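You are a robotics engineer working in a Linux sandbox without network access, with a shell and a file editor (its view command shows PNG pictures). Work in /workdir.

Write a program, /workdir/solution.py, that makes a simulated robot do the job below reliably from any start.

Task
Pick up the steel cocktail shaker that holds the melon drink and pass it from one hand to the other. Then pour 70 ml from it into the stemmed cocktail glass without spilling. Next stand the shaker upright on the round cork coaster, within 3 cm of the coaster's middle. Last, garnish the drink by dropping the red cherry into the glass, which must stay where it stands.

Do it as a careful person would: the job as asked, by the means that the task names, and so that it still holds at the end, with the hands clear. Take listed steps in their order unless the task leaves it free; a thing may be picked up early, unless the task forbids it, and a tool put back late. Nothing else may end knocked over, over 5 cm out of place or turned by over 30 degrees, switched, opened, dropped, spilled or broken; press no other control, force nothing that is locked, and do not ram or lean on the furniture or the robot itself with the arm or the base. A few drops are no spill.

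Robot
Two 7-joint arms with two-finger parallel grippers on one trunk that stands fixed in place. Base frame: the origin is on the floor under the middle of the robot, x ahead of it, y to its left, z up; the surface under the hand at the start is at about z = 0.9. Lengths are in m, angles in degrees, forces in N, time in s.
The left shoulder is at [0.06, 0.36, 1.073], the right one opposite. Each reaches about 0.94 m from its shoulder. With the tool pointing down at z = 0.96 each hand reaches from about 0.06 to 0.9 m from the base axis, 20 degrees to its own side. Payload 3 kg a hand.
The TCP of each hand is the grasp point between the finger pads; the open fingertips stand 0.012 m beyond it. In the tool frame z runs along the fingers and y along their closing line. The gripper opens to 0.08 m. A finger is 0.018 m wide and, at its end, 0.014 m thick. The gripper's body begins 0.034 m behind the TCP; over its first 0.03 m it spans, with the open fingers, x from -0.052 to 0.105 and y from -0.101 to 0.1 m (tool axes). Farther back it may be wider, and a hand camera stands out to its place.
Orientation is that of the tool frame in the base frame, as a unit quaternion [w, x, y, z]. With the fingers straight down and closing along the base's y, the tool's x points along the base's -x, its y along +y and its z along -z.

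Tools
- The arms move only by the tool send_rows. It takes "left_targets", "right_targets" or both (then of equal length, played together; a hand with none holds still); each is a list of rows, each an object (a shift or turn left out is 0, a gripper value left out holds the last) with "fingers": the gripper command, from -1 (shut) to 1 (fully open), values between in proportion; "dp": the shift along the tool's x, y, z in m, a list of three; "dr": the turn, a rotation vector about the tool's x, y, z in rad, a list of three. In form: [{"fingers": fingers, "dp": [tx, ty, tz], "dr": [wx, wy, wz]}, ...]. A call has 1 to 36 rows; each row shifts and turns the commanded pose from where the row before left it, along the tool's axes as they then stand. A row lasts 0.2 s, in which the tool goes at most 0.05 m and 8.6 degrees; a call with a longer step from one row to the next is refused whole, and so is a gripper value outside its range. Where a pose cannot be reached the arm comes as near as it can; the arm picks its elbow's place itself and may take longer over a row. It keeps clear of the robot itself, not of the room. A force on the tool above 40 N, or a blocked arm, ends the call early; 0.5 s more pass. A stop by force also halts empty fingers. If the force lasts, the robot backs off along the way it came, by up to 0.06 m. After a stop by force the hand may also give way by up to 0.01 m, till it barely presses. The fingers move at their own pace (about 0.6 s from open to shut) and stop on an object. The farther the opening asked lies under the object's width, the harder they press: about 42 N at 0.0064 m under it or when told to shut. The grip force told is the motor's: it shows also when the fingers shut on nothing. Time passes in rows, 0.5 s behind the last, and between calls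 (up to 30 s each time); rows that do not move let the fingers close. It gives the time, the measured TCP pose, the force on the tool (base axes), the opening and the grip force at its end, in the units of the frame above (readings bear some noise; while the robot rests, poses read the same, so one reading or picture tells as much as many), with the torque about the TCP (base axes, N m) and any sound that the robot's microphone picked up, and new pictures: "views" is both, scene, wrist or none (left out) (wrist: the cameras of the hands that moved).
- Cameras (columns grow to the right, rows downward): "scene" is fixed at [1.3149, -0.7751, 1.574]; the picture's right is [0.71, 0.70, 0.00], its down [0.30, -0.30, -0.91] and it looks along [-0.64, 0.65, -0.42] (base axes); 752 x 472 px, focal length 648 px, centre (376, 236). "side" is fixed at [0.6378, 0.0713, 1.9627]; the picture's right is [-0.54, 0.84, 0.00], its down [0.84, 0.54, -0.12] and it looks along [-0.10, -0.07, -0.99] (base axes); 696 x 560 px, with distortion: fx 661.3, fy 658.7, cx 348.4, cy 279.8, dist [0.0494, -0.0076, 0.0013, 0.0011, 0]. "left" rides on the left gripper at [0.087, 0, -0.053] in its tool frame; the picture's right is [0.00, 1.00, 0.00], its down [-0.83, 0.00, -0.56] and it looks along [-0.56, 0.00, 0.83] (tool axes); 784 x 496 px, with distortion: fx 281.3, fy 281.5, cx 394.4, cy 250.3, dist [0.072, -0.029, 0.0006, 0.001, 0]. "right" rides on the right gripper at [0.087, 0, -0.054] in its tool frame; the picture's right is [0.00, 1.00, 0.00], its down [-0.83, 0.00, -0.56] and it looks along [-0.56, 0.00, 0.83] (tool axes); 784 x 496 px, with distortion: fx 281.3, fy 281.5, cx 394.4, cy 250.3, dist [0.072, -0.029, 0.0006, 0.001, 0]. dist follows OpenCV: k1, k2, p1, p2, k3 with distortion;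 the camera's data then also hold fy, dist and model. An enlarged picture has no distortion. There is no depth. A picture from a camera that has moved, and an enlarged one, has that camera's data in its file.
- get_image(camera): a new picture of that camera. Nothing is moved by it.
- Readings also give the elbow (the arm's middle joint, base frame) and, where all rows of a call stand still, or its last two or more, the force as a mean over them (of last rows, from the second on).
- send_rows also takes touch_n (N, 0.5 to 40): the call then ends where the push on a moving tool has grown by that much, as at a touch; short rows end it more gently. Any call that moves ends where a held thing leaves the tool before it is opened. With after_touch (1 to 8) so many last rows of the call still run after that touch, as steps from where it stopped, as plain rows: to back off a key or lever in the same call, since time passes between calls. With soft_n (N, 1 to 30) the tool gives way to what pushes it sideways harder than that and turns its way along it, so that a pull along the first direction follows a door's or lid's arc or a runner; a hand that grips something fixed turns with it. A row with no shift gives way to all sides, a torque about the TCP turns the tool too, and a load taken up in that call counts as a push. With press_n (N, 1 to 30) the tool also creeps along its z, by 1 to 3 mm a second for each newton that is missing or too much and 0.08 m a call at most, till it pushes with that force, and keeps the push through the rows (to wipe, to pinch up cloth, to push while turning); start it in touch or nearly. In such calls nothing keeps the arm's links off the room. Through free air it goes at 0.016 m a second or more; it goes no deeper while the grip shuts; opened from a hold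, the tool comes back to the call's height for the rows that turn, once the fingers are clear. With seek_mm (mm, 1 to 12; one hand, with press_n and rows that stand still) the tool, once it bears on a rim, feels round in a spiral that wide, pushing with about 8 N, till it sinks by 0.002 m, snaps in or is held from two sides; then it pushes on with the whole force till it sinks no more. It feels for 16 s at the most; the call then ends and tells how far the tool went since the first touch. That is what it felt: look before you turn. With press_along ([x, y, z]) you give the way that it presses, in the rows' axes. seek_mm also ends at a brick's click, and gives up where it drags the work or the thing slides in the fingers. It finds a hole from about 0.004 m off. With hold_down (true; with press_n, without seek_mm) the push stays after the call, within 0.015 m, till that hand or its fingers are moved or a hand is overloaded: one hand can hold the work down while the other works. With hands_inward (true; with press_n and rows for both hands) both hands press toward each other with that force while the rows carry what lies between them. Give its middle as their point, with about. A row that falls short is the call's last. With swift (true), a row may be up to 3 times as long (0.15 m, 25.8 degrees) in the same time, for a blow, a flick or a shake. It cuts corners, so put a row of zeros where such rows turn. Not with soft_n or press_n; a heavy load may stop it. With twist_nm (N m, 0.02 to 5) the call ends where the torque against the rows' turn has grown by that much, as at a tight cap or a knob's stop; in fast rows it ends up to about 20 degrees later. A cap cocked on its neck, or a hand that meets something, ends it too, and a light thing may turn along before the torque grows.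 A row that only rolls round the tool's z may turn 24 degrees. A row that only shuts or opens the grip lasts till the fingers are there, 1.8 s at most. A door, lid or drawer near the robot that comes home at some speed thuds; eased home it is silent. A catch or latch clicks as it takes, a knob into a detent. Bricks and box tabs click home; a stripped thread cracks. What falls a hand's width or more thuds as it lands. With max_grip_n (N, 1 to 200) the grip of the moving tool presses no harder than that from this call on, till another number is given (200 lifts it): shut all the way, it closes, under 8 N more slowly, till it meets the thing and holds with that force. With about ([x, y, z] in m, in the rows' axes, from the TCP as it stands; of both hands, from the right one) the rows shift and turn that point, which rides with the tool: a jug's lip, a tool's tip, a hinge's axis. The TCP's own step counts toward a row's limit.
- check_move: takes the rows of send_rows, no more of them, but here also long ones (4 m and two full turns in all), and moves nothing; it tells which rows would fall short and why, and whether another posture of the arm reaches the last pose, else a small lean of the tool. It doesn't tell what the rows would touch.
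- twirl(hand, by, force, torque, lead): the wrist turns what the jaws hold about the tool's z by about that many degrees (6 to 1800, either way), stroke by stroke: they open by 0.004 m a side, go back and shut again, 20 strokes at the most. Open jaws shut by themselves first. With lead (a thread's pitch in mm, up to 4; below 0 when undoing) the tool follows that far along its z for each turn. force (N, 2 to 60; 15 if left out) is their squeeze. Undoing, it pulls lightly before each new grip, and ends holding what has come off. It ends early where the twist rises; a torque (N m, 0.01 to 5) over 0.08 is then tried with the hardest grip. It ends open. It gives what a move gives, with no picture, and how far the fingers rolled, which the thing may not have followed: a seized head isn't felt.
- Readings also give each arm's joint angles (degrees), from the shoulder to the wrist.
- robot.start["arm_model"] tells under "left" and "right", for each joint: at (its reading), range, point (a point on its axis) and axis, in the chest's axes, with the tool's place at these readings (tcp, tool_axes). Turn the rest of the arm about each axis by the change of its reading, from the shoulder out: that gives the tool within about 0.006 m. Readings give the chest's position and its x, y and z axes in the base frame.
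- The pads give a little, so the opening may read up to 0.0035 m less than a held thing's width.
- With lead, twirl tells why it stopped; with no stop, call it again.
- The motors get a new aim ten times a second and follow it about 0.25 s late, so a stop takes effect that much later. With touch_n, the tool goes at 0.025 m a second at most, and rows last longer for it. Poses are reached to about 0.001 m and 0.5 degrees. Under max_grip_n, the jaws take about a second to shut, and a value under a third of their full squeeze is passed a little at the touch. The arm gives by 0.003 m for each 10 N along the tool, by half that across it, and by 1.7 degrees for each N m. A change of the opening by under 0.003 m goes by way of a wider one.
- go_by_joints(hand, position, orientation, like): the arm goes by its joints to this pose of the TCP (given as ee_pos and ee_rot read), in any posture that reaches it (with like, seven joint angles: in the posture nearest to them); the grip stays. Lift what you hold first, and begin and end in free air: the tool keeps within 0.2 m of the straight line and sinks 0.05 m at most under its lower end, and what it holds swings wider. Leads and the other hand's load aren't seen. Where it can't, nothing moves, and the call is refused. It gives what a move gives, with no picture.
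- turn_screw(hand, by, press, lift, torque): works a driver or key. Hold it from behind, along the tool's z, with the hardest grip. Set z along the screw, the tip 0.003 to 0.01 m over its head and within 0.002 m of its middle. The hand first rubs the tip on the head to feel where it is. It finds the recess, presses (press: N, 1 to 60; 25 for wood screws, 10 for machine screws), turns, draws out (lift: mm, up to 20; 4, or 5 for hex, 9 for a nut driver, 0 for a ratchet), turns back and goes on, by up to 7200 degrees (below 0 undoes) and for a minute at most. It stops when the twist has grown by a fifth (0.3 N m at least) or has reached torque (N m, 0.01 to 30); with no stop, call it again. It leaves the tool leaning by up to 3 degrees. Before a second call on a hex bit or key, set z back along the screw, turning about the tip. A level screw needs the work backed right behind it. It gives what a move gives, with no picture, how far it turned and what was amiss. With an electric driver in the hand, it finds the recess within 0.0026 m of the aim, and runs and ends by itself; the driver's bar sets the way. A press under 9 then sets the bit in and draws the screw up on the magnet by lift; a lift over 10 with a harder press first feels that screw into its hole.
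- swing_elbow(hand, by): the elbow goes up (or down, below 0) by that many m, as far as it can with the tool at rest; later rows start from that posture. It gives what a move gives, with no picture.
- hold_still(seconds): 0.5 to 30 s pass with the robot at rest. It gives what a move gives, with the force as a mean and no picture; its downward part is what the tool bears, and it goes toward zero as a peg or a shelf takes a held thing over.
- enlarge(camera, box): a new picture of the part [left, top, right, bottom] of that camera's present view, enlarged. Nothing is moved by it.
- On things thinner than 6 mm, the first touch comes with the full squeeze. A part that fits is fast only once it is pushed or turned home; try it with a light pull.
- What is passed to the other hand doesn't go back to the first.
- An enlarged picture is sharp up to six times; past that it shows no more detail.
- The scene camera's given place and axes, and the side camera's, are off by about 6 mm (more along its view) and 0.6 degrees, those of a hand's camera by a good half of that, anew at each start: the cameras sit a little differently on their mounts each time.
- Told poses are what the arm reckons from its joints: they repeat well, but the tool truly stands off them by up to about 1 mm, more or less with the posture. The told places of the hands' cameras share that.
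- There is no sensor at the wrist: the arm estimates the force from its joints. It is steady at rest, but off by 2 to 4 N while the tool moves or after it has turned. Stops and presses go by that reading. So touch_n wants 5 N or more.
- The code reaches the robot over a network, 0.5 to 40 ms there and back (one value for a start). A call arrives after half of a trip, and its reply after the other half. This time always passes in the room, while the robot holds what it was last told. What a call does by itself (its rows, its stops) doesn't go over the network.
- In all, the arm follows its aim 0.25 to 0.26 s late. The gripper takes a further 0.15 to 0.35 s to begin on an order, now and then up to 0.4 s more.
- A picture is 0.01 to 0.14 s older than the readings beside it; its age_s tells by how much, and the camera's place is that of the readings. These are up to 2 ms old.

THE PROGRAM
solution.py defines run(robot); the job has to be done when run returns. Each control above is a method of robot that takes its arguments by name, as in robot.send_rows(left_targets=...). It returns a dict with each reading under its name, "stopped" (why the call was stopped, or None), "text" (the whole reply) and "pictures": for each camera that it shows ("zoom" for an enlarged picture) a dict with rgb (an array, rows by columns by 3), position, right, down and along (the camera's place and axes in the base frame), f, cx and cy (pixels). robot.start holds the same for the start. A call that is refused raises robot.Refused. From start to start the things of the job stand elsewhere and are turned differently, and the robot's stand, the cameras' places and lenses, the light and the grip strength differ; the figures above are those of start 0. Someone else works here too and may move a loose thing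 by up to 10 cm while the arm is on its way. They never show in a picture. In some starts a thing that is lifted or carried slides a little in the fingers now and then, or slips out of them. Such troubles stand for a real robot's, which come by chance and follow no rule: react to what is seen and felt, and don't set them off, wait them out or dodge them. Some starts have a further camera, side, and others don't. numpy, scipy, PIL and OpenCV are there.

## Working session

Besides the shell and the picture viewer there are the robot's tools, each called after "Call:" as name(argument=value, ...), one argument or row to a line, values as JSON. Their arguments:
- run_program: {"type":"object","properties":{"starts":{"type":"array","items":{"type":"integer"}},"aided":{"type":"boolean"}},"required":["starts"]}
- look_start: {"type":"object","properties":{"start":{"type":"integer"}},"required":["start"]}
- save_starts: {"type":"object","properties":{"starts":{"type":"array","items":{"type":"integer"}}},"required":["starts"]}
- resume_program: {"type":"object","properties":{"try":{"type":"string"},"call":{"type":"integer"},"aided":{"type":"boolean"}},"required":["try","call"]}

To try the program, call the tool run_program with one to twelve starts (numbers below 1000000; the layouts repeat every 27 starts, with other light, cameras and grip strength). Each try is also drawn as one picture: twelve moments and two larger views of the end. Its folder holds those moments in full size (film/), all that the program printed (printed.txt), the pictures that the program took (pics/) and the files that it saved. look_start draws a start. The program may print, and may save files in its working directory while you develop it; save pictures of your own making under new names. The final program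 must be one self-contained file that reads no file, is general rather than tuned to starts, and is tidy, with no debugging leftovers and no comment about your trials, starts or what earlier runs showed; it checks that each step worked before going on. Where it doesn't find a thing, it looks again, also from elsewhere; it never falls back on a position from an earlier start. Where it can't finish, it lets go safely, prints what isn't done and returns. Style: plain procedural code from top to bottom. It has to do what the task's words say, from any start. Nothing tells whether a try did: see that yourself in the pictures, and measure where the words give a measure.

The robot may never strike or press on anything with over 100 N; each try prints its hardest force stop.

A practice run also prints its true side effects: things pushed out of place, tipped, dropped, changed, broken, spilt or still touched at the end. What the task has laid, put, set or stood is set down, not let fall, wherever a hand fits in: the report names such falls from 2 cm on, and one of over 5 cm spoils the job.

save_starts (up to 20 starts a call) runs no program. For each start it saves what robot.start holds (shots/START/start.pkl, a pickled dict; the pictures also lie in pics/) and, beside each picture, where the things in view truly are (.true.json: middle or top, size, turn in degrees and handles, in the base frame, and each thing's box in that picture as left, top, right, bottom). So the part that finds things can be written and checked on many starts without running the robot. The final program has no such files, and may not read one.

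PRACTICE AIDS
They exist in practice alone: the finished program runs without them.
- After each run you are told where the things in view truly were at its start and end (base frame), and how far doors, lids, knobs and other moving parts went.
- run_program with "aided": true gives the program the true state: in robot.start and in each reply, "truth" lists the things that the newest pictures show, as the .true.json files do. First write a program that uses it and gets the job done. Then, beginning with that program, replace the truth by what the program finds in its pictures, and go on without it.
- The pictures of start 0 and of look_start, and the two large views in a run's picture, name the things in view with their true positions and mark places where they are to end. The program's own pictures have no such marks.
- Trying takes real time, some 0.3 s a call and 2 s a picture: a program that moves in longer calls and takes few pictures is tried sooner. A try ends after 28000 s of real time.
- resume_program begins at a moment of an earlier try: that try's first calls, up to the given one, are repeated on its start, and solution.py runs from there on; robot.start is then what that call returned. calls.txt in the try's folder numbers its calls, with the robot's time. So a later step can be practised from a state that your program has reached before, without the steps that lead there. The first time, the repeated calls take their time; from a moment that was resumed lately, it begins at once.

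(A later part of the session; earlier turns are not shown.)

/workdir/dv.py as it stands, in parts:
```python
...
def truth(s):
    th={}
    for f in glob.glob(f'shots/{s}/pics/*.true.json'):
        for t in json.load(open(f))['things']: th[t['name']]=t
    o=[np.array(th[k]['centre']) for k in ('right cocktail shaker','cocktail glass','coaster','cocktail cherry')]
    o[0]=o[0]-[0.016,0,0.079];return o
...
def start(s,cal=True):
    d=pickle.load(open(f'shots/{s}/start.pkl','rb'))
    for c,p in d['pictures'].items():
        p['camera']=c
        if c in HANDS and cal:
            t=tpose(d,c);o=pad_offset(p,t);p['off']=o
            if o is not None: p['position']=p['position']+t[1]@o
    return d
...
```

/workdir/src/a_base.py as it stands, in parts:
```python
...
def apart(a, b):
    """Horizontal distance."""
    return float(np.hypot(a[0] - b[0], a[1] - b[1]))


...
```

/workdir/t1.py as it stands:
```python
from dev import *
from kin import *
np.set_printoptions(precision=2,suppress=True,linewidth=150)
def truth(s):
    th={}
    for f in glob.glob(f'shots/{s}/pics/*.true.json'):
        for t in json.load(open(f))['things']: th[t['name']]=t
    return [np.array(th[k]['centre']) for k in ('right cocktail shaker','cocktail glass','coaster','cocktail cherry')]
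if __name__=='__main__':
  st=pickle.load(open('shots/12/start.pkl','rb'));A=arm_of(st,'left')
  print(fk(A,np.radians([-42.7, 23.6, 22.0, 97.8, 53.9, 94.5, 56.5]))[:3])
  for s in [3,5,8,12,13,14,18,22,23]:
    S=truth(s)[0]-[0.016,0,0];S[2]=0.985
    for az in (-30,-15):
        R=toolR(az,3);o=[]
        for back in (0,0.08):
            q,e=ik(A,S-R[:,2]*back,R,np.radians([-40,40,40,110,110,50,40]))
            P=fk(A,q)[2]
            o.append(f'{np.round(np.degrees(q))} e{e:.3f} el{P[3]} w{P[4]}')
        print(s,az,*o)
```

```bash
cd /workdir; cat > t5.py <<'E'
exec(open('dv.py').read())
for s in range(27):
    d=start(s);S,G,C,Ch=truth(s);pics=[p for c,p in d['pictures'].items() if c!='side'];t=time.time()
    o=[]
    for f,T in ((search_shaker,S),(search_glass,G)):
        r=f(pics);o.append(' '.join(f'{apart(p,T)*1000:4.0f}:{sc:.2f}' for p,sc in r))
    print(s,*o,f'{time.time()-t:.1f}s',sep=' | ')
E
python3 t5.py
```

```text
0 |    2:1.17  408:0.59  292:0.41 |    4:1.07  373:0.26  193:0.24 | 1.5s
1 |    5:1.57  497:0.58  372:0.51 |    5:1.36  316:0.21  839:0.20 | 1.2s
2 |    2:0.95  569:0.43   97:0.37 |    1:1.06  387:0.42  632:0.25 | 1.3s
3 |    6:0.89  703:0.42  898:0.34 |    5:1.57  172:0.20  233:0.20 | 1.3s
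4 |    6:1.47  315:0.43  182:0.40 |    6:1.18  203:0.25  645:0.24 | 1.3s
5 |    2:0.88  584:0.48   73:0.46 |    5:1.34  271:0.34  612:0.32 | 1.2s
6 |    3:1.39  361:0.44  496:0.42 |    1:1.08  272:0.27  289:0.25 | 1.2s
7 |    3:1.53  451:0.49  303:0.38 |    3:1.62  306:0.27  431:0.24 | 1.3s
8 |    5:1.69  431:0.42  312:0.37 |    2:1.23  348:0.32  372:0.32 | 1.2s
9 |    5:1.58  522:0.48  397:0.34 |    4:1.60  356:0.26  332:0.25 | 1.3s
10 |    4:1.49  369:0.50  272:0.39 |    1:1.57  180:0.27  628:0.26 | 1.4s
11 |    4:1.72  511:0.42  372:0.28 |    2:1.44  404:0.39  482:0.36 | 1.1s
12 |    5:1.43  382:0.49  507:0.41 |    3:1.71  342:0.29  460:0.25 | 1.2s
13 |    3:1.44  267:0.42  363:0.42 |    1:1.11  531:0.26  142:0.24 | 1.2s
14 |    4:1.37  525:0.46  662:0.38 |    3:1.17  466:0.34  569:0.30 | 1.3s
15 |    4:1.57  405:0.48  300:0.43 |    3:1.48  509:0.29  251:0.26 | 1.2s
16 |    1:1.55  453:0.44   74:0.38 |    3:1.25  278:0.34  675:0.22 | 1.2s
17 |    6:1.65  503:0.44  365:0.43 |    1:1.07  204:0.29  696:0.25 | 1.2s
18 |    4:1.48  516:0.45  405:0.40 |    3:1.14  330:0.27  492:0.26 | 1.2s
19 |    8:1.31  679:0.45  480:0.30 |    8:1.14  739:0.30  227:0.24 | 1.3s
20 |    6:1.42  381:0.50  260:0.36 |    5:0.95  671:0.29  205:0.24 | 1.2s
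21 |    4:1.58  482:0.47  345:0.38 |    2:0.86  338:0.25  392:0.19 | 1.3s
22 |    2:1.17  513:0.47   79:0.34 |    4:1.53  408:0.33  381:0.29 | 1.2s
23 |    3:1.41  372:0.44  236:0.40 |    4:1.16  148:0.30  370:0.29 | 1.2s
24 |    1:1.61  340:0.43  442:0.40 |    2:1.32  436:0.32  735:0.26 | 1.2s
25 |    5:1.04  482:0.51  337:0.46 |    4:1.57  368:0.32  549:0.17 | 1.3s
26 |    4:1.52  433:0.50   74:0.26 |    5:1.49  538:0.33  268:0.31 | 1.1s
```

```bash
cd /workdir; ls; ls runs; cat src/a_base.py
```

```text
body.py
build.sh
dev.py
dv.py
exp.py
kin.py
lib.py
mos.py
ov.py
pics
runs
shots
solution.py
src
start0
t1.py
t2.py
t3.py
t4.py
t5.py
tab.py
tmp
003_start12
004_start12
005_start0
006_start0
007_start0
"""Serve a melon cocktail.

The left hand lifts the shaker by its barrel and passes it to the right hand, which takes it by
the block on its back. The right hand pours in small steps while the left hand's camera meters
the drink in the glass, then stands the shaker on the coaster. Last, the cherry is dropped in.

A pose is a pair (position, rotation matrix). Lengths are in m and angles in degrees.
"""
import cv2
import numpy as np
from scipy.spatial.transform import Rotation

UP = np.array([0.0, 0.0, 1.0])
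HANDS = ("left", "right")
TABLE = 0.9
WORK_AREA = ((0.40, 1.00), (-0.62, 0.75))

# The shaker's frame: origin under the barrel's middle, z up its axis, x toward the block.
BARREL_R, RIM_R, SHAKER_H = 0.0335, 0.0345, 0.158
BLOCKS = ((0.033, 0.066, 0.018, 0.0, 0.097), (0.034, 0.062, 0.0175, 0.100, 0.147))
FLAPS = ((50, 0.0355), (-50, 0.031))
GLASS_R, GLASS_TOP = 0.0495, TABLE + 0.14
COASTER_R, COASTER_TOP = 0.05, TABLE + 0.006
CHERRY_R, CHERRY_Z = 0.011, TABLE + 0.010

CAMERA_AT = np.array([0.087, 0.0, -0.0534])


# ---------------------------------------------------------------- geometry

def unit(v):
    return v / np.linalg.norm(v, axis=-1, keepdims=True)


def turn(axis, degrees):
    return Rotation.from_rotvec(np.radians(degrees) * np.asarray(axis, float)).as_matrix()


def heading(degrees):
    return np.array([np.cos(np.radians(degrees)), np.sin(np.radians(degrees)), 0.0])


def bearing(v):
    return np.degrees(np.arctan2(v[1], v[0]))


def at_height(p, z):
    return np.array([p[0], p[1], z])


def apart(a, b):
    """Horizontal distance."""
    return float(np.hypot(a[0] - b[0], a[1] - b[1]))


def chain(a, b):
    return a[0] + a[1] @ b[0], a[1] @ b[1]


def inverse(a):
    return -a[1].T @ a[0], a[1].T


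def shifted(pose, up=0.0, back=0.0):
    """The pose raised, and drawn back along its own z."""
    return pose[0] + up * UP - back * pose[1][:, 2], pose[1]


def rotation_vector(R):
    v = np.array([R[2, 1] - R[1, 2], R[0, 2] - R[2, 0], R[1, 0] - R[0, 1]]) / 2
    sine, cosine = np.linalg.norm(v), (np.trace(R) - 1) / 2
    if cosine < -0.9:
        return Rotation.from_matrix(R).as_rotvec()
    return v if sine < 1e-9 else v / sine * np.arctan2(sine, cosine)


def gap(a, b):
    """Distance and angle between two poses."""
    return np.linalg.norm(a[0] - b[0]), np.degrees(np.linalg.norm(rotation_vector(a[1].T @ b[1])))


def tilt_of(R):
    return np.degrees(np.arccos(np.clip(R[2, 2], -1, 1)))


def tool_axes(azimuth, pitch, camera_on_top=True):
    """The fingers point to the azimuth, pitch degrees below level, and close on a level line."""
    p = np.radians(pitch)
    z = heading(azimuth) * np.cos(p) - UP * np.sin(p)
    x = (heading(azimuth) * np.sin(p) + UP * np.cos(p)) * (1 if camera_on_top else -1)
    return np.c_[x, np.cross(z, x), z]


def between(start, poses, step, degrees):
    """Poses at small steps along the straight lines from start through the given poses."""
    out = []
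    for end in poses:
        distance, angle = gap(start, end)
        n = max(1, int(np.ceil(max(distance / step, angle / degrees))))
        spin = rotation_vector(start[1].T @ end[1])
        for k in np.arange(1, n + 1) / n:
            out.append((start[0] + k * (end[0] - start[0]), start[1] @ turn(spin, np.degrees(k))))
        start = end
    return out
```

```bash
cd /workdir; cat src/b_vision.py; cat dv.py
```

```text
# ---------------------------------------------------------------- pictures

def project(pic, points):
    """Pixels of points in the base frame; those far out of view land outside the picture."""
    axes = np.array([pic["right"], pic["down"], pic["along"]])
    c = (points - pic["position"]) @ axes.T
    depth = np.maximum(c[..., 2], 1e-3)
    x, y = c[..., 0] / depth, c[..., 1] / depth
    if "dist" in pic:
        k1, k2, p1, p2, k3 = pic["dist"]
        r2 = np.minimum(x * x + y * y, 2.8)
        radial = 1 + r2 * (k1 + r2 * (k2 + r2 * k3))
        x, y = x * radial + p2 * r2 + 2 * x * (p1 * y + p2 * x) * (r2 < 2.8), \
            y * radial + p1 * r2 + 2 * y * (p1 * y + p2 * x) * (r2 < 2.8)
    return np.stack([pic["f"] * x + pic["cx"], pic.get("fy", pic["f"]) * y + pic["cy"]], axis=-1)


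def sight_line(pic, pixel):
    xy = (np.asarray(pixel, float) - [pic["cx"], pic["cy"]]) / [pic["f"], pic.get("fy", pic["f"])]
    if "dist" in pic:
        xy = cv2.undistortPoints(xy.reshape(1, 1, 2), np.eye(3), np.asarray(pic["dist"], float)).ravel()
    return unit(xy[0] * pic["right"] + xy[1] * pic["down"] + pic["along"])


def on_level(pic, pixel, z):
    line = sight_line(pic, pixel)
    return pic["position"] + line * (z - pic["position"][2]) / min(line[2], -1e-6)


def in_picture(pic, pixels, border=2):
    size = np.array(pic["rgb"].shape[1::-1])
    return np.all((pixels > border) & (pixels < size - 1 - border), axis=-1)


def sample(image, pixels):
    """Image values at an array of pixels (rows x columns x 2); zero outside."""
    maps = np.clip(pixels, -10, 5000).astype(np.float32)
    return np.concatenate([cv2.remap(image, maps[k:k + 30000], None, cv2.INTER_LINEAR)
                           for k in range(0, len(maps), 30000)])


def log_grey(pic):
    if "grey" not in pic:
        pic["grey"] = cv2.GaussianBlur(np.log(pic["rgb"].mean(axis=2, dtype=np.float32) + 30), (0, 0), 0.9)
    return pic["grey"]


def colours(pic):
    """The picture's colours relative to the white of the bar top."""
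    if "colours" not in pic:
        rgb = cv2.GaussianBlur(pic["rgb"].astype(np.float32), (0, 0), 0.8)
        flat = rgb[::3, ::3].reshape(-1, 3)
        darkest = flat.min(axis=1)
        low, high = np.percentile(darkest, [75, 95])
        pic["colours"] = rgb / np.maximum(np.median(flat[(darkest >= low) & (darkest <= high)], axis=0), 1)
    return pic["colours"]


def edge_field(pic, blur):
    """The direction of nearby edges as (cos, sin) of the doubled angle, weak where there are none."""
    if ("edges", blur) not in pic:
        gy, gx = np.gradient(log_grey(pic))
        xx, yy, xy = (cv2.GaussianBlur(a, (0, 0), blur) for a in (gx * gx, gy * gy, gx * gy))
        pic["edges", blur] = np.dstack([yy - xx, -2 * xy]) / (xx + yy + 0.015 ** 2)[..., None]
    return pic["edges", blur]


def pad_offset(pic, tool):
    """How far a hand's camera sits from its told place (tool axes), judged by the open finger pads."""
    grey = colours(pic).mean(axis=2)
    lhs, rhs = np.zeros((3, 3)), np.zeros(3)
    for side in (-1, 1):
        pad = np.array([0.004, side * 0.0433, 0.0])
        u, v = project(pic, tool[0] + tool[1] @ pad).astype(int)
        dark = np.zeros(grey.shape, np.uint8)
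        window = np.s_[v - 65:v + 65, u - 60:u + 60]
        dark[window] = grey[window] < 0.24
        dark = cv2.morphologyEx(dark, cv2.MORPH_OPEN, np.ones((13, 13), np.uint8))
        _, _, stats, middles = cv2.connectedComponentsWithStats(dark)
        fitting = [m for s, m in zip(stats[1:], middles[1:]) if 1800 < s[4] < 4600]
        if len(fitting) != 1:
            return None
        line = tool[1].T @ sight_line(pic, fitting[0])
        across = np.eye(3) - np.outer(line, line)
        lhs, rhs = lhs + across, rhs + across @ pad
    offset = np.linalg.solve(lhs, rhs) - CAMERA_AT
    return offset if np.linalg.norm(offset) < 0.016 else None


# ---------------------------------------------------------------- outlines and their fit to pictures

def circle(middle, radius, n=48, u=(1, 0, 0), v=(0, 1, 0)):
    """An outline is an array of rows (point, tangent)."""
    a = np.linspace(0, 2 * np.pi, n, endpoint=False)[:, None]
    return np.hstack([np.asarray(middle) + radius * (np.cos(a) * u + np.sin(a) * v), np.cos(a) * v - np.sin(a) * u])


def segment(a, b):
    a, b = np.asarray(a, float), np.asarray(b, float)
    n = int(np.linalg.norm(b - a) / 0.005)
    return np.hstack([a + (np.arange(n)[:, None] + 0.5) / n * (b - a), np.tile(unit(b - a), (n, 1))])


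def flap_axes(azimuth):
    """Middle, hinge direction and upward direction of the open lid or strainer."""
    out = heading(azimuth)
    rise = UP * np.cos(np.radians(13)) + out * np.sin(np.radians(13))
    return 0.042 * out + SHAKER_H * UP + 0.042 * rise, np.cross(UP, out), rise


def inside_shaker(p):
    inside = (np.hypot(p[..., 0], p[..., 1]) < BARREL_R - 0.001) & (abs(p[..., 2] - 0.079) < 0.077)
    for x0, x1, half, z0, z1 in BLOCKS:
        inside |= np.all((p > [x0, 0.001 - half, z0]) & (p < [x1 - 0.001, half - 0.001, z1 - 0.001]), axis=-1)
    for azimuth, radius in FLAPS:
        middle, along, rise = flap_axes(azimuth)
        d = p - middle
        inside |= (np.hypot(d @ along, d @ rise) < radius - 0.002) & (abs(d @ np.cross(along, rise)) < 0.003)
    return inside


def shaker_outline(eye):
    """The shaker's edges that can be seen from a point, all in the shaker's frame."""
    parts = [circle([0, 0, SHAKER_H - 0.001], RIM_R), circle([0, 0, SHAKER_H], 0.032), circle([0, 0, 0.001], RIM_R)]
    spread = np.degrees(np.arccos(min(1.0, BARREL_R / np.hypot(eye[0], eye[1]))))
    for side in (-1, 1):
        flank = BARREL_R * heading(bearing(eye) + side * spread)
        parts.append(segment(flank + 0.01 * UP, flank + 0.15 * UP))
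    for x0, x1, half, z0, z1 in BLOCKS:
        parts += [segment([x1, y, z0], [x1, y, z1]) for y in (-half, half)]
        for z in (z0, z1):
            parts += [segment([x1, -half, z], [x1, half, z])] + [segment([x0, y, z], [x1, y, z]) for y in (-half, half)]
    for azimuth, radius in FLAPS:
        middle, along, rise = flap_axes(azimuth)
        parts.append(circle(middle, radius, 36, along, rise))
    outline = np.vstack(parts)
    points = outline[:, None, :3]
    toward_eye = points + unit(eye - points) * np.arange(0.005, 0.2, 0.004)[:, None]
    return outline[~inside_shaker(toward_eye).any(axis=1)]


def glass_outline(eye):
    """The glass's rim, about the rim's middle."""
    return circle([0, 0, 0], GLASS_R, 120)


def draw_outline(pic, outline, positions, rotations):
    """Pixels and unit tangents of an outline at many poses."""
    points = outline[:, :3] @ rotations.transpose(0, 2, 1) + positions[:, None]
    pixels = project(pic, points)
    ahead = project(pic, points + 1e-4 * outline[:, 3:] @ rotations.transpose(0, 2, 1)) - pixels
    return pixels, ahead / (np.linalg.norm(ahead, axis=-1, keepdims=True) + 1e-9)


def edge_support(pic, pixels, tangents, blur):
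    """For each drawn outline, how well the picture's edges run along it (0 for clutter, 1 at best)."""
    field = sample(edge_field(pic, blur), pixels)
    tx, ty = tangents[..., 0], tangents[..., 1]
    return (field[..., 0] * (tx * tx - ty * ty) + field[..., 1] * 2 * tx * ty).mean(axis=-1)


def varied(pose, modes, amounts):
    """Poses near a pose. A mode is a shift and a rotation vector in the thing's own frame."""
    twists = amounts @ modes
    return pose[0] + twists[:, :3] @ pose[1].T, pose[1] @ Rotation.from_rotvec(twists[:, 3:]).as_matrix()


def shift_mode(direction, length):
    return np.r_[length * np.asarray(direction, float), 0, 0, 0]


def turn_mode(axis, degrees, pivot=(0, 0, 0)):
    spin = np.radians(degrees) * np.asarray(axis, float)
    return np.r_[np.cross(pivot, spin), spin]


def fit_outline(pics, outline_from, pose, modes):
    """Fit a thing's pose to the pictures. The modes tell how far it is likely to be from the given pose.

    A shrinking random search finds the right edges and least squares then settles on them.
    Returns the pose and the share of the outline that lies on edges.
    """
    modes = np.array(modes)
    n = len(modes)

    def outlines(amounts):
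        positions, rotations = varied(pose, modes, amounts[None])
        return [outline_from(rotations[0].T @ (pic["position"] - positions[0])) for pic in pics]

    rng = np.random.default_rng(0)
    best, spread = np.zeros(n), np.eye(n)
    for blur, count in ((6, 3000), (6, 1000), (4, 800), (4, 600), (2.5, 500), (2.5, 400), (1.5, 400)):
        trials = np.vstack([best, rng.multivariate_normal(best, spread, count)])
        score = -0.002 * (trials ** 2).sum(axis=1)
        for pic, outline in zip(pics, outlines(best)):
            score += edge_support(pic, *draw_outline(pic, outline[::2], *varied(pose, modes, trials)), blur) / len(pics)
        elite = trials[np.argsort(-score)[:count // 40]]
        best, spread = elite[0], np.cov(elite.T) + 0.03 * spread

    for reach in (6, 5, 4, 3, 3, 3):
        offsets = np.arange(-reach, reach + 0.01, 0.25)
        nudged = varied(pose, modes, best + np.vstack([np.zeros(n), 1e-3 * np.eye(n)]))
        rows, misses, strengths = [], [], []
        for pic, outline in zip(pics, outlines(best)):
            pixels, tangents = draw_outline(pic, outline, *nudged)
            seen = in_picture(pic, pixels[0], reach + 2)
            if not seen.any():
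                continue
            pixels, normals = pixels[:, seen], tangents[0, seen] @ [[0, 1], [-1, 0]]
            line = pixels[0][:, None] + offsets[:, None] * normals[:, None]
            slope = abs(sample(log_grey(pic), line + normals[:, None]) - sample(log_grey(pic), line - normals[:, None]))
            peak = np.argmax(slope * np.exp(-0.5 * (offsets / reach) ** 2), axis=1)
            strengths.append(slope[np.arange(len(peak)), peak] * (abs(offsets[peak]) < reach))
            misses.append(offsets[peak])
            rows.append(((pixels[1:] - pixels[0]) * normals).sum(axis=2).T / 1e-3)
        if not rows:
            return pose, 0.0
        rows, misses, strengths = np.vstack(rows), np.concatenate(misses), np.concatenate(strengths)
        step = np.zeros(n)
        for _ in range(4):
            weights = 0.1 * strengths / (strengths + 0.05) / (1 + ((misses - rows @ step) / (reach / 2)) ** 2)
            step = np.linalg.solve(rows.T @ (weights[:, None] * rows) + np.eye(n), rows.T @ (weights * misses) - best)
        best = best + step

    positions, rotations = varied(pose, modes, best[None])
    support = []
    for pic, outline in zip(pics, outlines(best)):
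        pixels, tangents = draw_outline(pic, outline, positions, rotations)
        seen = in_picture(pic, pixels[0])
        support.append(edge_support(pic, pixels[:, seen], tangents[:, seen], 1.5)[0] if seen.mean() > 0.3 else 0.0)
    return (positions[0], rotations[0]), float(np.mean(support))


# ---------------------------------------------------------------- searching the bar top

def table_grid(z, step=0.005):
    xs, ys = (np.arange(low, high, step) for low, high in WORK_AREA)
    return np.stack(np.meshgrid(xs, ys, [z], indexing="ij"), axis=-1)[:, :, 0]


def best_places(grid, score, count):
    """The highest peaks of a score over the grid."""
    peaks = np.argwhere(score >= cv2.dilate(score, np.ones((13, 13), np.uint8)))
    peaks = sorted(peaks, key=lambda k: -score[tuple(k)])[:count]
    return [(grid[tuple(k)], float(score[tuple(k)])) for k in peaks]


def search_round_thing(pics, rings, flanks=None):
    """Likely places of an upright thing made of rings (radius, height) and perhaps a round wall."""
    grid = table_grid(TABLE)
    places = grid.reshape(-1, 3)
    outline = np.vstack([circle([0, 0, z], radius, n) for radius, z, n in rings])
    total = np.zeros(grid.shape[:2], np.float32)
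    for pic in pics:
        points = places[:, None] + outline[:, :3]
        tangents = np.broadcast_to(outline[:, 3:], points.shape)
        if flanks:
            across = unit(np.cross(UP, places - pic["position"]))
            wall = np.stack([places + side * flanks[0] * across + z * UP
                             for side in (-1, 1) for z in np.linspace(0.02, flanks[1], 10)], axis=1)
            points = np.concatenate([points, wall], axis=1)
            tangents = np.concatenate([tangents, np.broadcast_to(UP, wall.shape)], axis=1)
        pixels = project(pic, points)
        ahead = project(pic, points + 1e-4 * tangents) - pixels
        ahead /= np.linalg.norm(ahead, axis=-1, keepdims=True) + 1e-9
        score = np.maximum(edge_support(pic, pixels, ahead, 1.5), 0).reshape(total.shape).astype(np.float32)
        slack = 3 if pic["camera"] in HANDS else 7
        total += cv2.dilate(score, np.ones((slack, slack), np.uint8)) ** 2 + 0.3 * score ** 2 * (slack == 3)
    return best_places(grid, total, 3)


def search_shaker(pics):
    return search_round_thing(pics, [(RIM_R, SHAKER_H, 24)], (BARREL_R, 0.15))


def search_glass(pics):
    return search_round_thing(pics, [(GLASS_R, GLASS_TOP - TABLE, 36), (0.032, 0.002, 10)])


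def find_coaster(pic):
    """The middle of the cork disc and the share of it that is seen, or None."""
    grid = table_grid(COASTER_TOP - 0.001, 0.002)
    c = cv2.GaussianBlur(colours(pic), (0, 0), 1.0)
    red, green, blue = c[..., 0], c[..., 1], c[..., 2]
    cork = (red > 0.3) & (blue < 0.72 * red) & (green < 0.9 * red) & (green > 0.5 * red) & (blue < green)
    cork = sample(cork.astype(np.float32), project(pic, grid))
    radius = np.hypot(*np.mgrid[-32:33, -32:33]) * 0.002
    disc = np.clip((COASTER_R - radius) / 0.002 + 0.5, 0, 1)
    kernel = (disc - 1.5 * (1 - disc) * (radius < 0.064)) / disc.sum()
    score = cv2.filter2D(cork, -1, kernel.astype(np.float32), borderType=cv2.BORDER_CONSTANT)
    share = float(score.max())
    if share < 0.45:
        return None
    return at_height(grid[score > share - 0.02].mean(axis=0), COASTER_TOP), share


def red_patches(pic):
    """Middle, area and box of each patch of deep red."""
    c = colours(pic)
    red = (c[..., 0] > 0.12) & (np.maximum(c[..., 1], c[..., 2]) < 0.55 * c[..., 0]) & (c[..., 1] < c[..., 2] + 0.15 * c[..., 0])
    red = cv2.morphologyEx(red.astype(np.uint8), cv2.MORPH_CLOSE, np.ones((3, 3), np.uint8))
    hulls = [cv2.convexHull(contour) for contour in cv2.findContours(red, cv2.RETR_EXTERNAL, cv2.CHAIN_APPROX_NONE)[0]]
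    moments = [cv2.moments(hull) for hull in hulls]
    return [(np.array([m["m10"], m["m01"]]) / m["m00"], m["m00"]) for m in moments if m["m00"] > 12]


def ball_area(pic, point):
    """The area in pixels that a cherry at this point would cover."""
    line = unit(point - pic["position"])
    u = unit(np.cross(line, pic["right"]))
    return cv2.contourArea(project(pic, circle(point, CHERRY_R, 16, u, np.cross(line, u))[:, :3]).astype(np.float32))


def find_cherry(pic):
    """A red ball of the right size with bare bar top around it, and how well it fits; or None."""
    found = []
    for middle, area in red_patches(pic):
        point = on_level(pic, middle, CHERRY_Z)
        if not all(low < value < high for value, (low, high) in zip(point, WORK_AREA)):
            continue
        size = area / ball_area(pic, point)
        around = sample(colours(pic), project(pic, circle(at_height(point, TABLE), 0.028, 24)[None, :, :3]))[0]
        bare = np.mean(around.min(axis=1) > 0.55)
        if 0.4 < size < 1.5 and bare > 0.45:
            found.append((point, bare * min(size, 0.8) / 0.8))
    return max(found, key=lambda f: f[1]) if found else None


import json,pickle,glob,time,sys
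for f in ('a_base','b_vision'): exec(open(f'/workdir/src/{f}.py').read())
np.set_printoptions(precision=4,suppress=True,linewidth=170)
def truth(s):
    th={}
    for f in glob.glob(f'shots/{s}/pics/*.true.json'):
        for t in json.load(open(f))['things']: th[t['name']]=t
    o=[np.array(th[k]['centre']) for k in ('right cocktail shaker','cocktail glass','coaster','cocktail cherry')]
    o[0]=o[0]-[0.016,0,0.079];return o
def tpose(r,h):
    q=r[h+'_ee_rot'];return np.array(r[h+'_ee_pos'],float),Rotation.from_quat([*q[1:],q[0]]).as_matrix()
def load(f):
    d=json.load(open(f.replace('.png','.json')))
    for k in ('position','right','down','along','dist'):
        if k in d: d[k]=np.array(d[k],float)
    d['rgb']=cv2.imread(f)[:,:,::-1].copy();return d
def start(s,cal=True):
    d=pickle.load(open(f'shots/{s}/start.pkl','rb'))
    for c,p in d['pictures'].items():
        p['camera']=c
        if c in HANDS and cal:
            t=tpose(d,c);o=pad_offset(p,t);p['off']=o
            if o is not None: p['position']=p['position']+t[1]@o
    return d
def overlay(pic,outline_from,pose,s=1,col=(0,255,0),im=None):
    if im is None: im=cv2.resize(pic['rgb'][:,:,::-1],None,fx=s,fy=s,interpolation=cv2.INTER_CUBIC)
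    o=outline_from(pose[1].T@(pic['position']-pose[0]))
    for u in project(pic,o[:,:3]@pose[1].T+pose[0]):
        if abs(u).max()<3000: cv2.circle(im,tuple(np.round(((u+0.5)*s-0.5)*16).astype(int)),16,col,-1,cv2.LINE_AA,4)
    return im
```

```bash
cd /workdir; cat kin.py lib.py exp.py; cat build.sh; cat t2.py; nproc; free -g
```

```text
import numpy as np
from lib import *
def arm_of(start,h):
    m=start['arm_model'][h];C=np.array(start['chest axes'],float).T;c=np.array(start['chest position'],float)
    ax=np.array(m['axis'])@C.T;ax/=np.linalg.norm(ax,axis=1)[:,None]
    K=np.array([np.cross(np.eye(3),a) for a in ax])
    U,_,V=np.linalg.svd(C@np.array(m['tool_axes']).T)
    return dict(at=np.radians(m['at']),lo=np.radians(m['range'])[:,0],hi=np.radians(m['range'])[:,1],pt=np.array(m['point'])@C.T+c,ax=ax,K=K,K2=K@K,tcp=C@m['tcp']+c,R=U@V)
def fk(A,q):
    d=q-A['at'];Rs=np.eye(3)+np.sin(d)[:,None,None]*A['K']+(1-np.cos(d))[:,None,None]*A['K2']
    R=np.eye(3);t=np.zeros(3);P=np.empty((7,3));W=np.empty((7,3))
    for i in range(7):
        P[i]=R@A['pt'][i]+t;W[i]=R@A['ax'][i]
        R=R@Rs[i];t=P[i]-R@A['pt'][i]
    return R@A['tcp']+t,R@A['R'],P,W
def logR(R):
    v=np.array([R[2,1]-R[1,2],R[0,2]-R[2,0],R[1,0]-R[0,1]])/2;s=np.linalg.norm(v)
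    return v if s<1e-9 else v/s*np.arctan2(s,(np.trace(R)-1)/2)
def ik(A,p,R,q,it=60,centre=0.3):
    q=q.copy();mid=(A['lo']+A['hi'])/2;half=(A['hi']-A['lo'])/2
    for k in range(it):
        pp,RR,P,W=fk(A,q);e=np.r_[p-pp,0.3*logR(R@RR.T)]
        J=np.vstack([np.cross(W,pp-P).T,0.3*W.T])
        Ji=J.T@np.linalg.inv(J@J.T+1e-4*np.eye(6))
        u=(q-mid)/half;g=-centre*u**5*(k<it-4)
        dq=Ji@e+g-Ji@(J@g);dq*=min(1,0.35/(np.abs(dq).max()+1e-9))
        q=np.clip(q+dq,A['lo']+0.02,A['hi']-0.02)
    pp,RR,P,W=fk(A,q)
    return q,np.linalg.norm(np.r_[p-pp,0.3*logR(R@RR.T)])
def margin(A,q): return np.degrees(np.minimum(q-A['lo'],A['hi']-q).min())
import numpy as np, cv2, time
from scipy.spatial.transform import Rotation as Rot
def quat2R(q): return Rot.from_quat([q[1],q[2],q[3],q[0]]).as_matrix()
def R2quat(R):
    q=Rot.from_matrix(R).as_quat(); return [float(q[3]),float(q[0]),float(q[1]),float(q[2])]
def pose(r,h): return np.array(r[h+'_ee_pos'],float), quat2R(r[h+'_ee_rot'])
def toolR(az,pitch,roll=0):
    """z points at azimuth az, pitch below horizontal; roll 0: tool x (camera) is up/forward"""
    a,p=np.radians(az),np.radians(pitch)
    z=np.array([np.cos(a)*np.cos(p),np.sin(a)*np.cos(p),-np.sin(p)])
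    x=np.array([np.cos(a)*np.sin(p),np.sin(a)*np.sin(p),np.cos(p)])
    R=np.c_[x,np.cross(z,x),z]
    return R@Rot.from_rotvec([0,0,np.radians(roll)]).as_matrix()
def rows_to(p0,R0,p1,R1,v=0.04,w=8,fingers=None):
    rv=Rot.from_matrix(R0.T@R1).as_rotvec()
    n=max(1,int(np.ceil(max(np.linalg.norm(p1-p0)/v,np.degrees(np.linalg.norm(rv))/w))))
    rows=[];R=R0
    for i in range(n):
        row={'dp':[float(x) for x in R.T@(p1-p0)/n],'dr':[float(x) for x in rv/n]}
        if fingers is not None: row['fingers']=fingers
        rows.append(row); R=R@Rot.from_rotvec(rv/n).as_matrix()
    return rows
def proj(pic,P):
    P=np.atleast_2d(P)-pic['position']
    x=P@pic['right'];y=P@pic['down'];z=P@pic['along']
    x=x/z;y=y/z
    if 'dist' in pic:
        k1,k2,p1,p2,k3=pic['dist'];r2=x*x+y*y;g=1+k1*r2+k2*r2*r2+k3*r2**3
        x,y=x*g+2*p1*x*y+p2*(r2+2*x*x),y*g+p1*(r2+2*y*y)+2*p2*x*y
    return np.c_[pic['f']*x+pic['cx'],pic.get('fy',pic['f'])*y+pic['cy']]
np.set_printoptions(precision=4,suppress=True,linewidth=170)
ST={}
def note(r,tag=''):
    ST['r']=r
    print(tag,'t',r['clock'],'stop',r['stopped'])
    for h in ('left','right'):
        print('   ',h,r[h+'_ee_pos'],'q',r[h+'_joint angles'],'F',r[h+'_contact_force'],'T',r[h+'_wrist_torque'],'w',r[h+'_grip_width'],r[h+'_grip_force'])
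    extra=[l for l in r['text'].split('\n') if not l.startswith(('left_','right_','chest','clock'))]
    if extra: print('    text:',extra)
    return r
def mv(robot,h,p,R,v=0.03,w=6,tag='',**k):
    p0,R0=ST.get(h) or pose(ST['r'],h)
    rows=rows_to(p0,R0,p,R,v,w)
    for i in range(0,len(rows),36): r=note(robot.send_rows(**{h+'_targets':rows[i:i+36]},**k),tag)
    ST[h]=None if r['stopped'] else (p,R)
    return r
def gj(robot,h,p,R,q=None,tag=''):
    k={} if q is None else {'like':[float(x) for x in np.degrees(q)]}
    ST[h]=(p,R)
    return note(robot.go_by_joints(hand=h,position=[float(x) for x in p],orientation=R2quat(R),**k),tag)
def grip(robot,h,f,**k):
    return note(robot.send_rows(**{h+'_targets':[{'fingers':f}]},**k),'grip')
def zoom(robot,cam,P,half):
    pic=robot.get_image(camera=cam)['pictures'][cam]
    u=proj(pic,P)[0]; d=np.linalg.norm(P-pic['position']); h=pic['f']*half/d
    H,W=pic['rgb'].shape[:2]
    b=[max(0,int(u[0]-h)),max(0,int(u[1]-h)),min(W,int(u[0]+h)),min(H,int(u[1]+h))]
    z=robot.enlarge(camera=cam,box=b)
    return z
def tr(r,names=('right cocktail shaker','right cocktail shaker lid','right cocktail shaker strainer')):
    for t in r.get('truth') or []:
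        if t['name'] in names: print('    TRUE',{k:v for k,v in t.items() if k not in('size','box','axis','handles','moves','shut_open')})
UP=np.array([0,0,1.])
def Rz(a): return Rot.from_rotvec([0,0,np.radians(a)]).as_matrix()
def pour_pose(G,yaw,phi,th,h=0.118,gx=0.046,gap=0.018,short=0.012):
    e=np.array([np.cos(np.radians(phi)),np.sin(np.radians(phi)),0]);a=np.cross(UP,e)
    Rs=Rz(yaw)@Rot.from_rotvec(a*np.radians(th)).as_matrix()
    t=np.radians(max(th,1))
    lift=min(0.16*np.cos(t),(0.052-short)/np.tan(t))
    lift=max(lift,0.16*np.cos(t)*np.clip((60-th)/30,0,1))
    lip=np.array([G[0],G[1],1.04+gap+lift])-Rz(yaw)@e*short
    o=lip-Rs@(0.0345*e+0.158*UP)
    return o+Rs@np.array([gx,0,h]),Rs@np.array([[0,0,-1.],[0,1,0],[1,0,0]])
def path(robot,h,poses,v=0.03,w=6,tag='',**k):
    p0,R0=ST.get(h) or pose(ST['r'],h);rows=[]
    for p,R in poses:
        rows+=rows_to(p0,R0,p,R,v,w);p0,R0=p,R
    for i in range(0,len(rows),36): r=note(robot.send_rows(**{h+'_targets':rows[i:i+36]},**k),tag)
    ST[h]=(p0,R0);return r
#!/bin/bash
cat "$@" | grep -v '^from lib import\|^from kin import\|^from exp import' > solution.py
from t1 import *
exec(open('exp.py').read())
st=pickle.load(open('shots/12/start.pkl','rb'));A=arm_of(st,'right')
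q0=np.radians([-16.5, 0.9, 29.2, 124.9, 88.1, 91.5, 54.4])
def follow(A,q,poses):
    p0,R0=fk(A,q)[:2];m=99;E=0;zl=9
    for p,R in poses:
        rv=logR(R0.T@R);n=int(max(np.linalg.norm(p-p0)/0.05,np.linalg.norm(rv)/0.2))+1
        for i in range(1,n+1):
            q,e=ik(A,p0+(p-p0)*i/n,R0@Rot.from_rotvec(rv*i/n).as_matrix(),q,it=7,centre=0.1);m=min(m,margin(A,q));E=max(E,e);zl=min(zl,fk(A,q)[2][3:,2].min())
        p0,R0=p,R
    return q,m,E,zl
for s in [0,2,13,8,11,18,24]:
    G=truth(s)[1];print(s,G)
    for phi in (180,150,130,-150,-130):
        o=[]
        for az in (30,45,60,75,90,105):
            q,m,E,zl=follow(A,q0,[pour_pose(G,az+180,phi,th) for th in (0,20,40,60,75,88)])
            o.append(f'{az}: m{m:3.0f} z{zl:.2f}' if E<0.002 else f'{az}: ----------')
        print('  ',phi,' | '.join(o))
2
               total        used        free      shared  buff/cache   available
Mem:               3           0           3           0           0           3
Swap:              0           0           0
```

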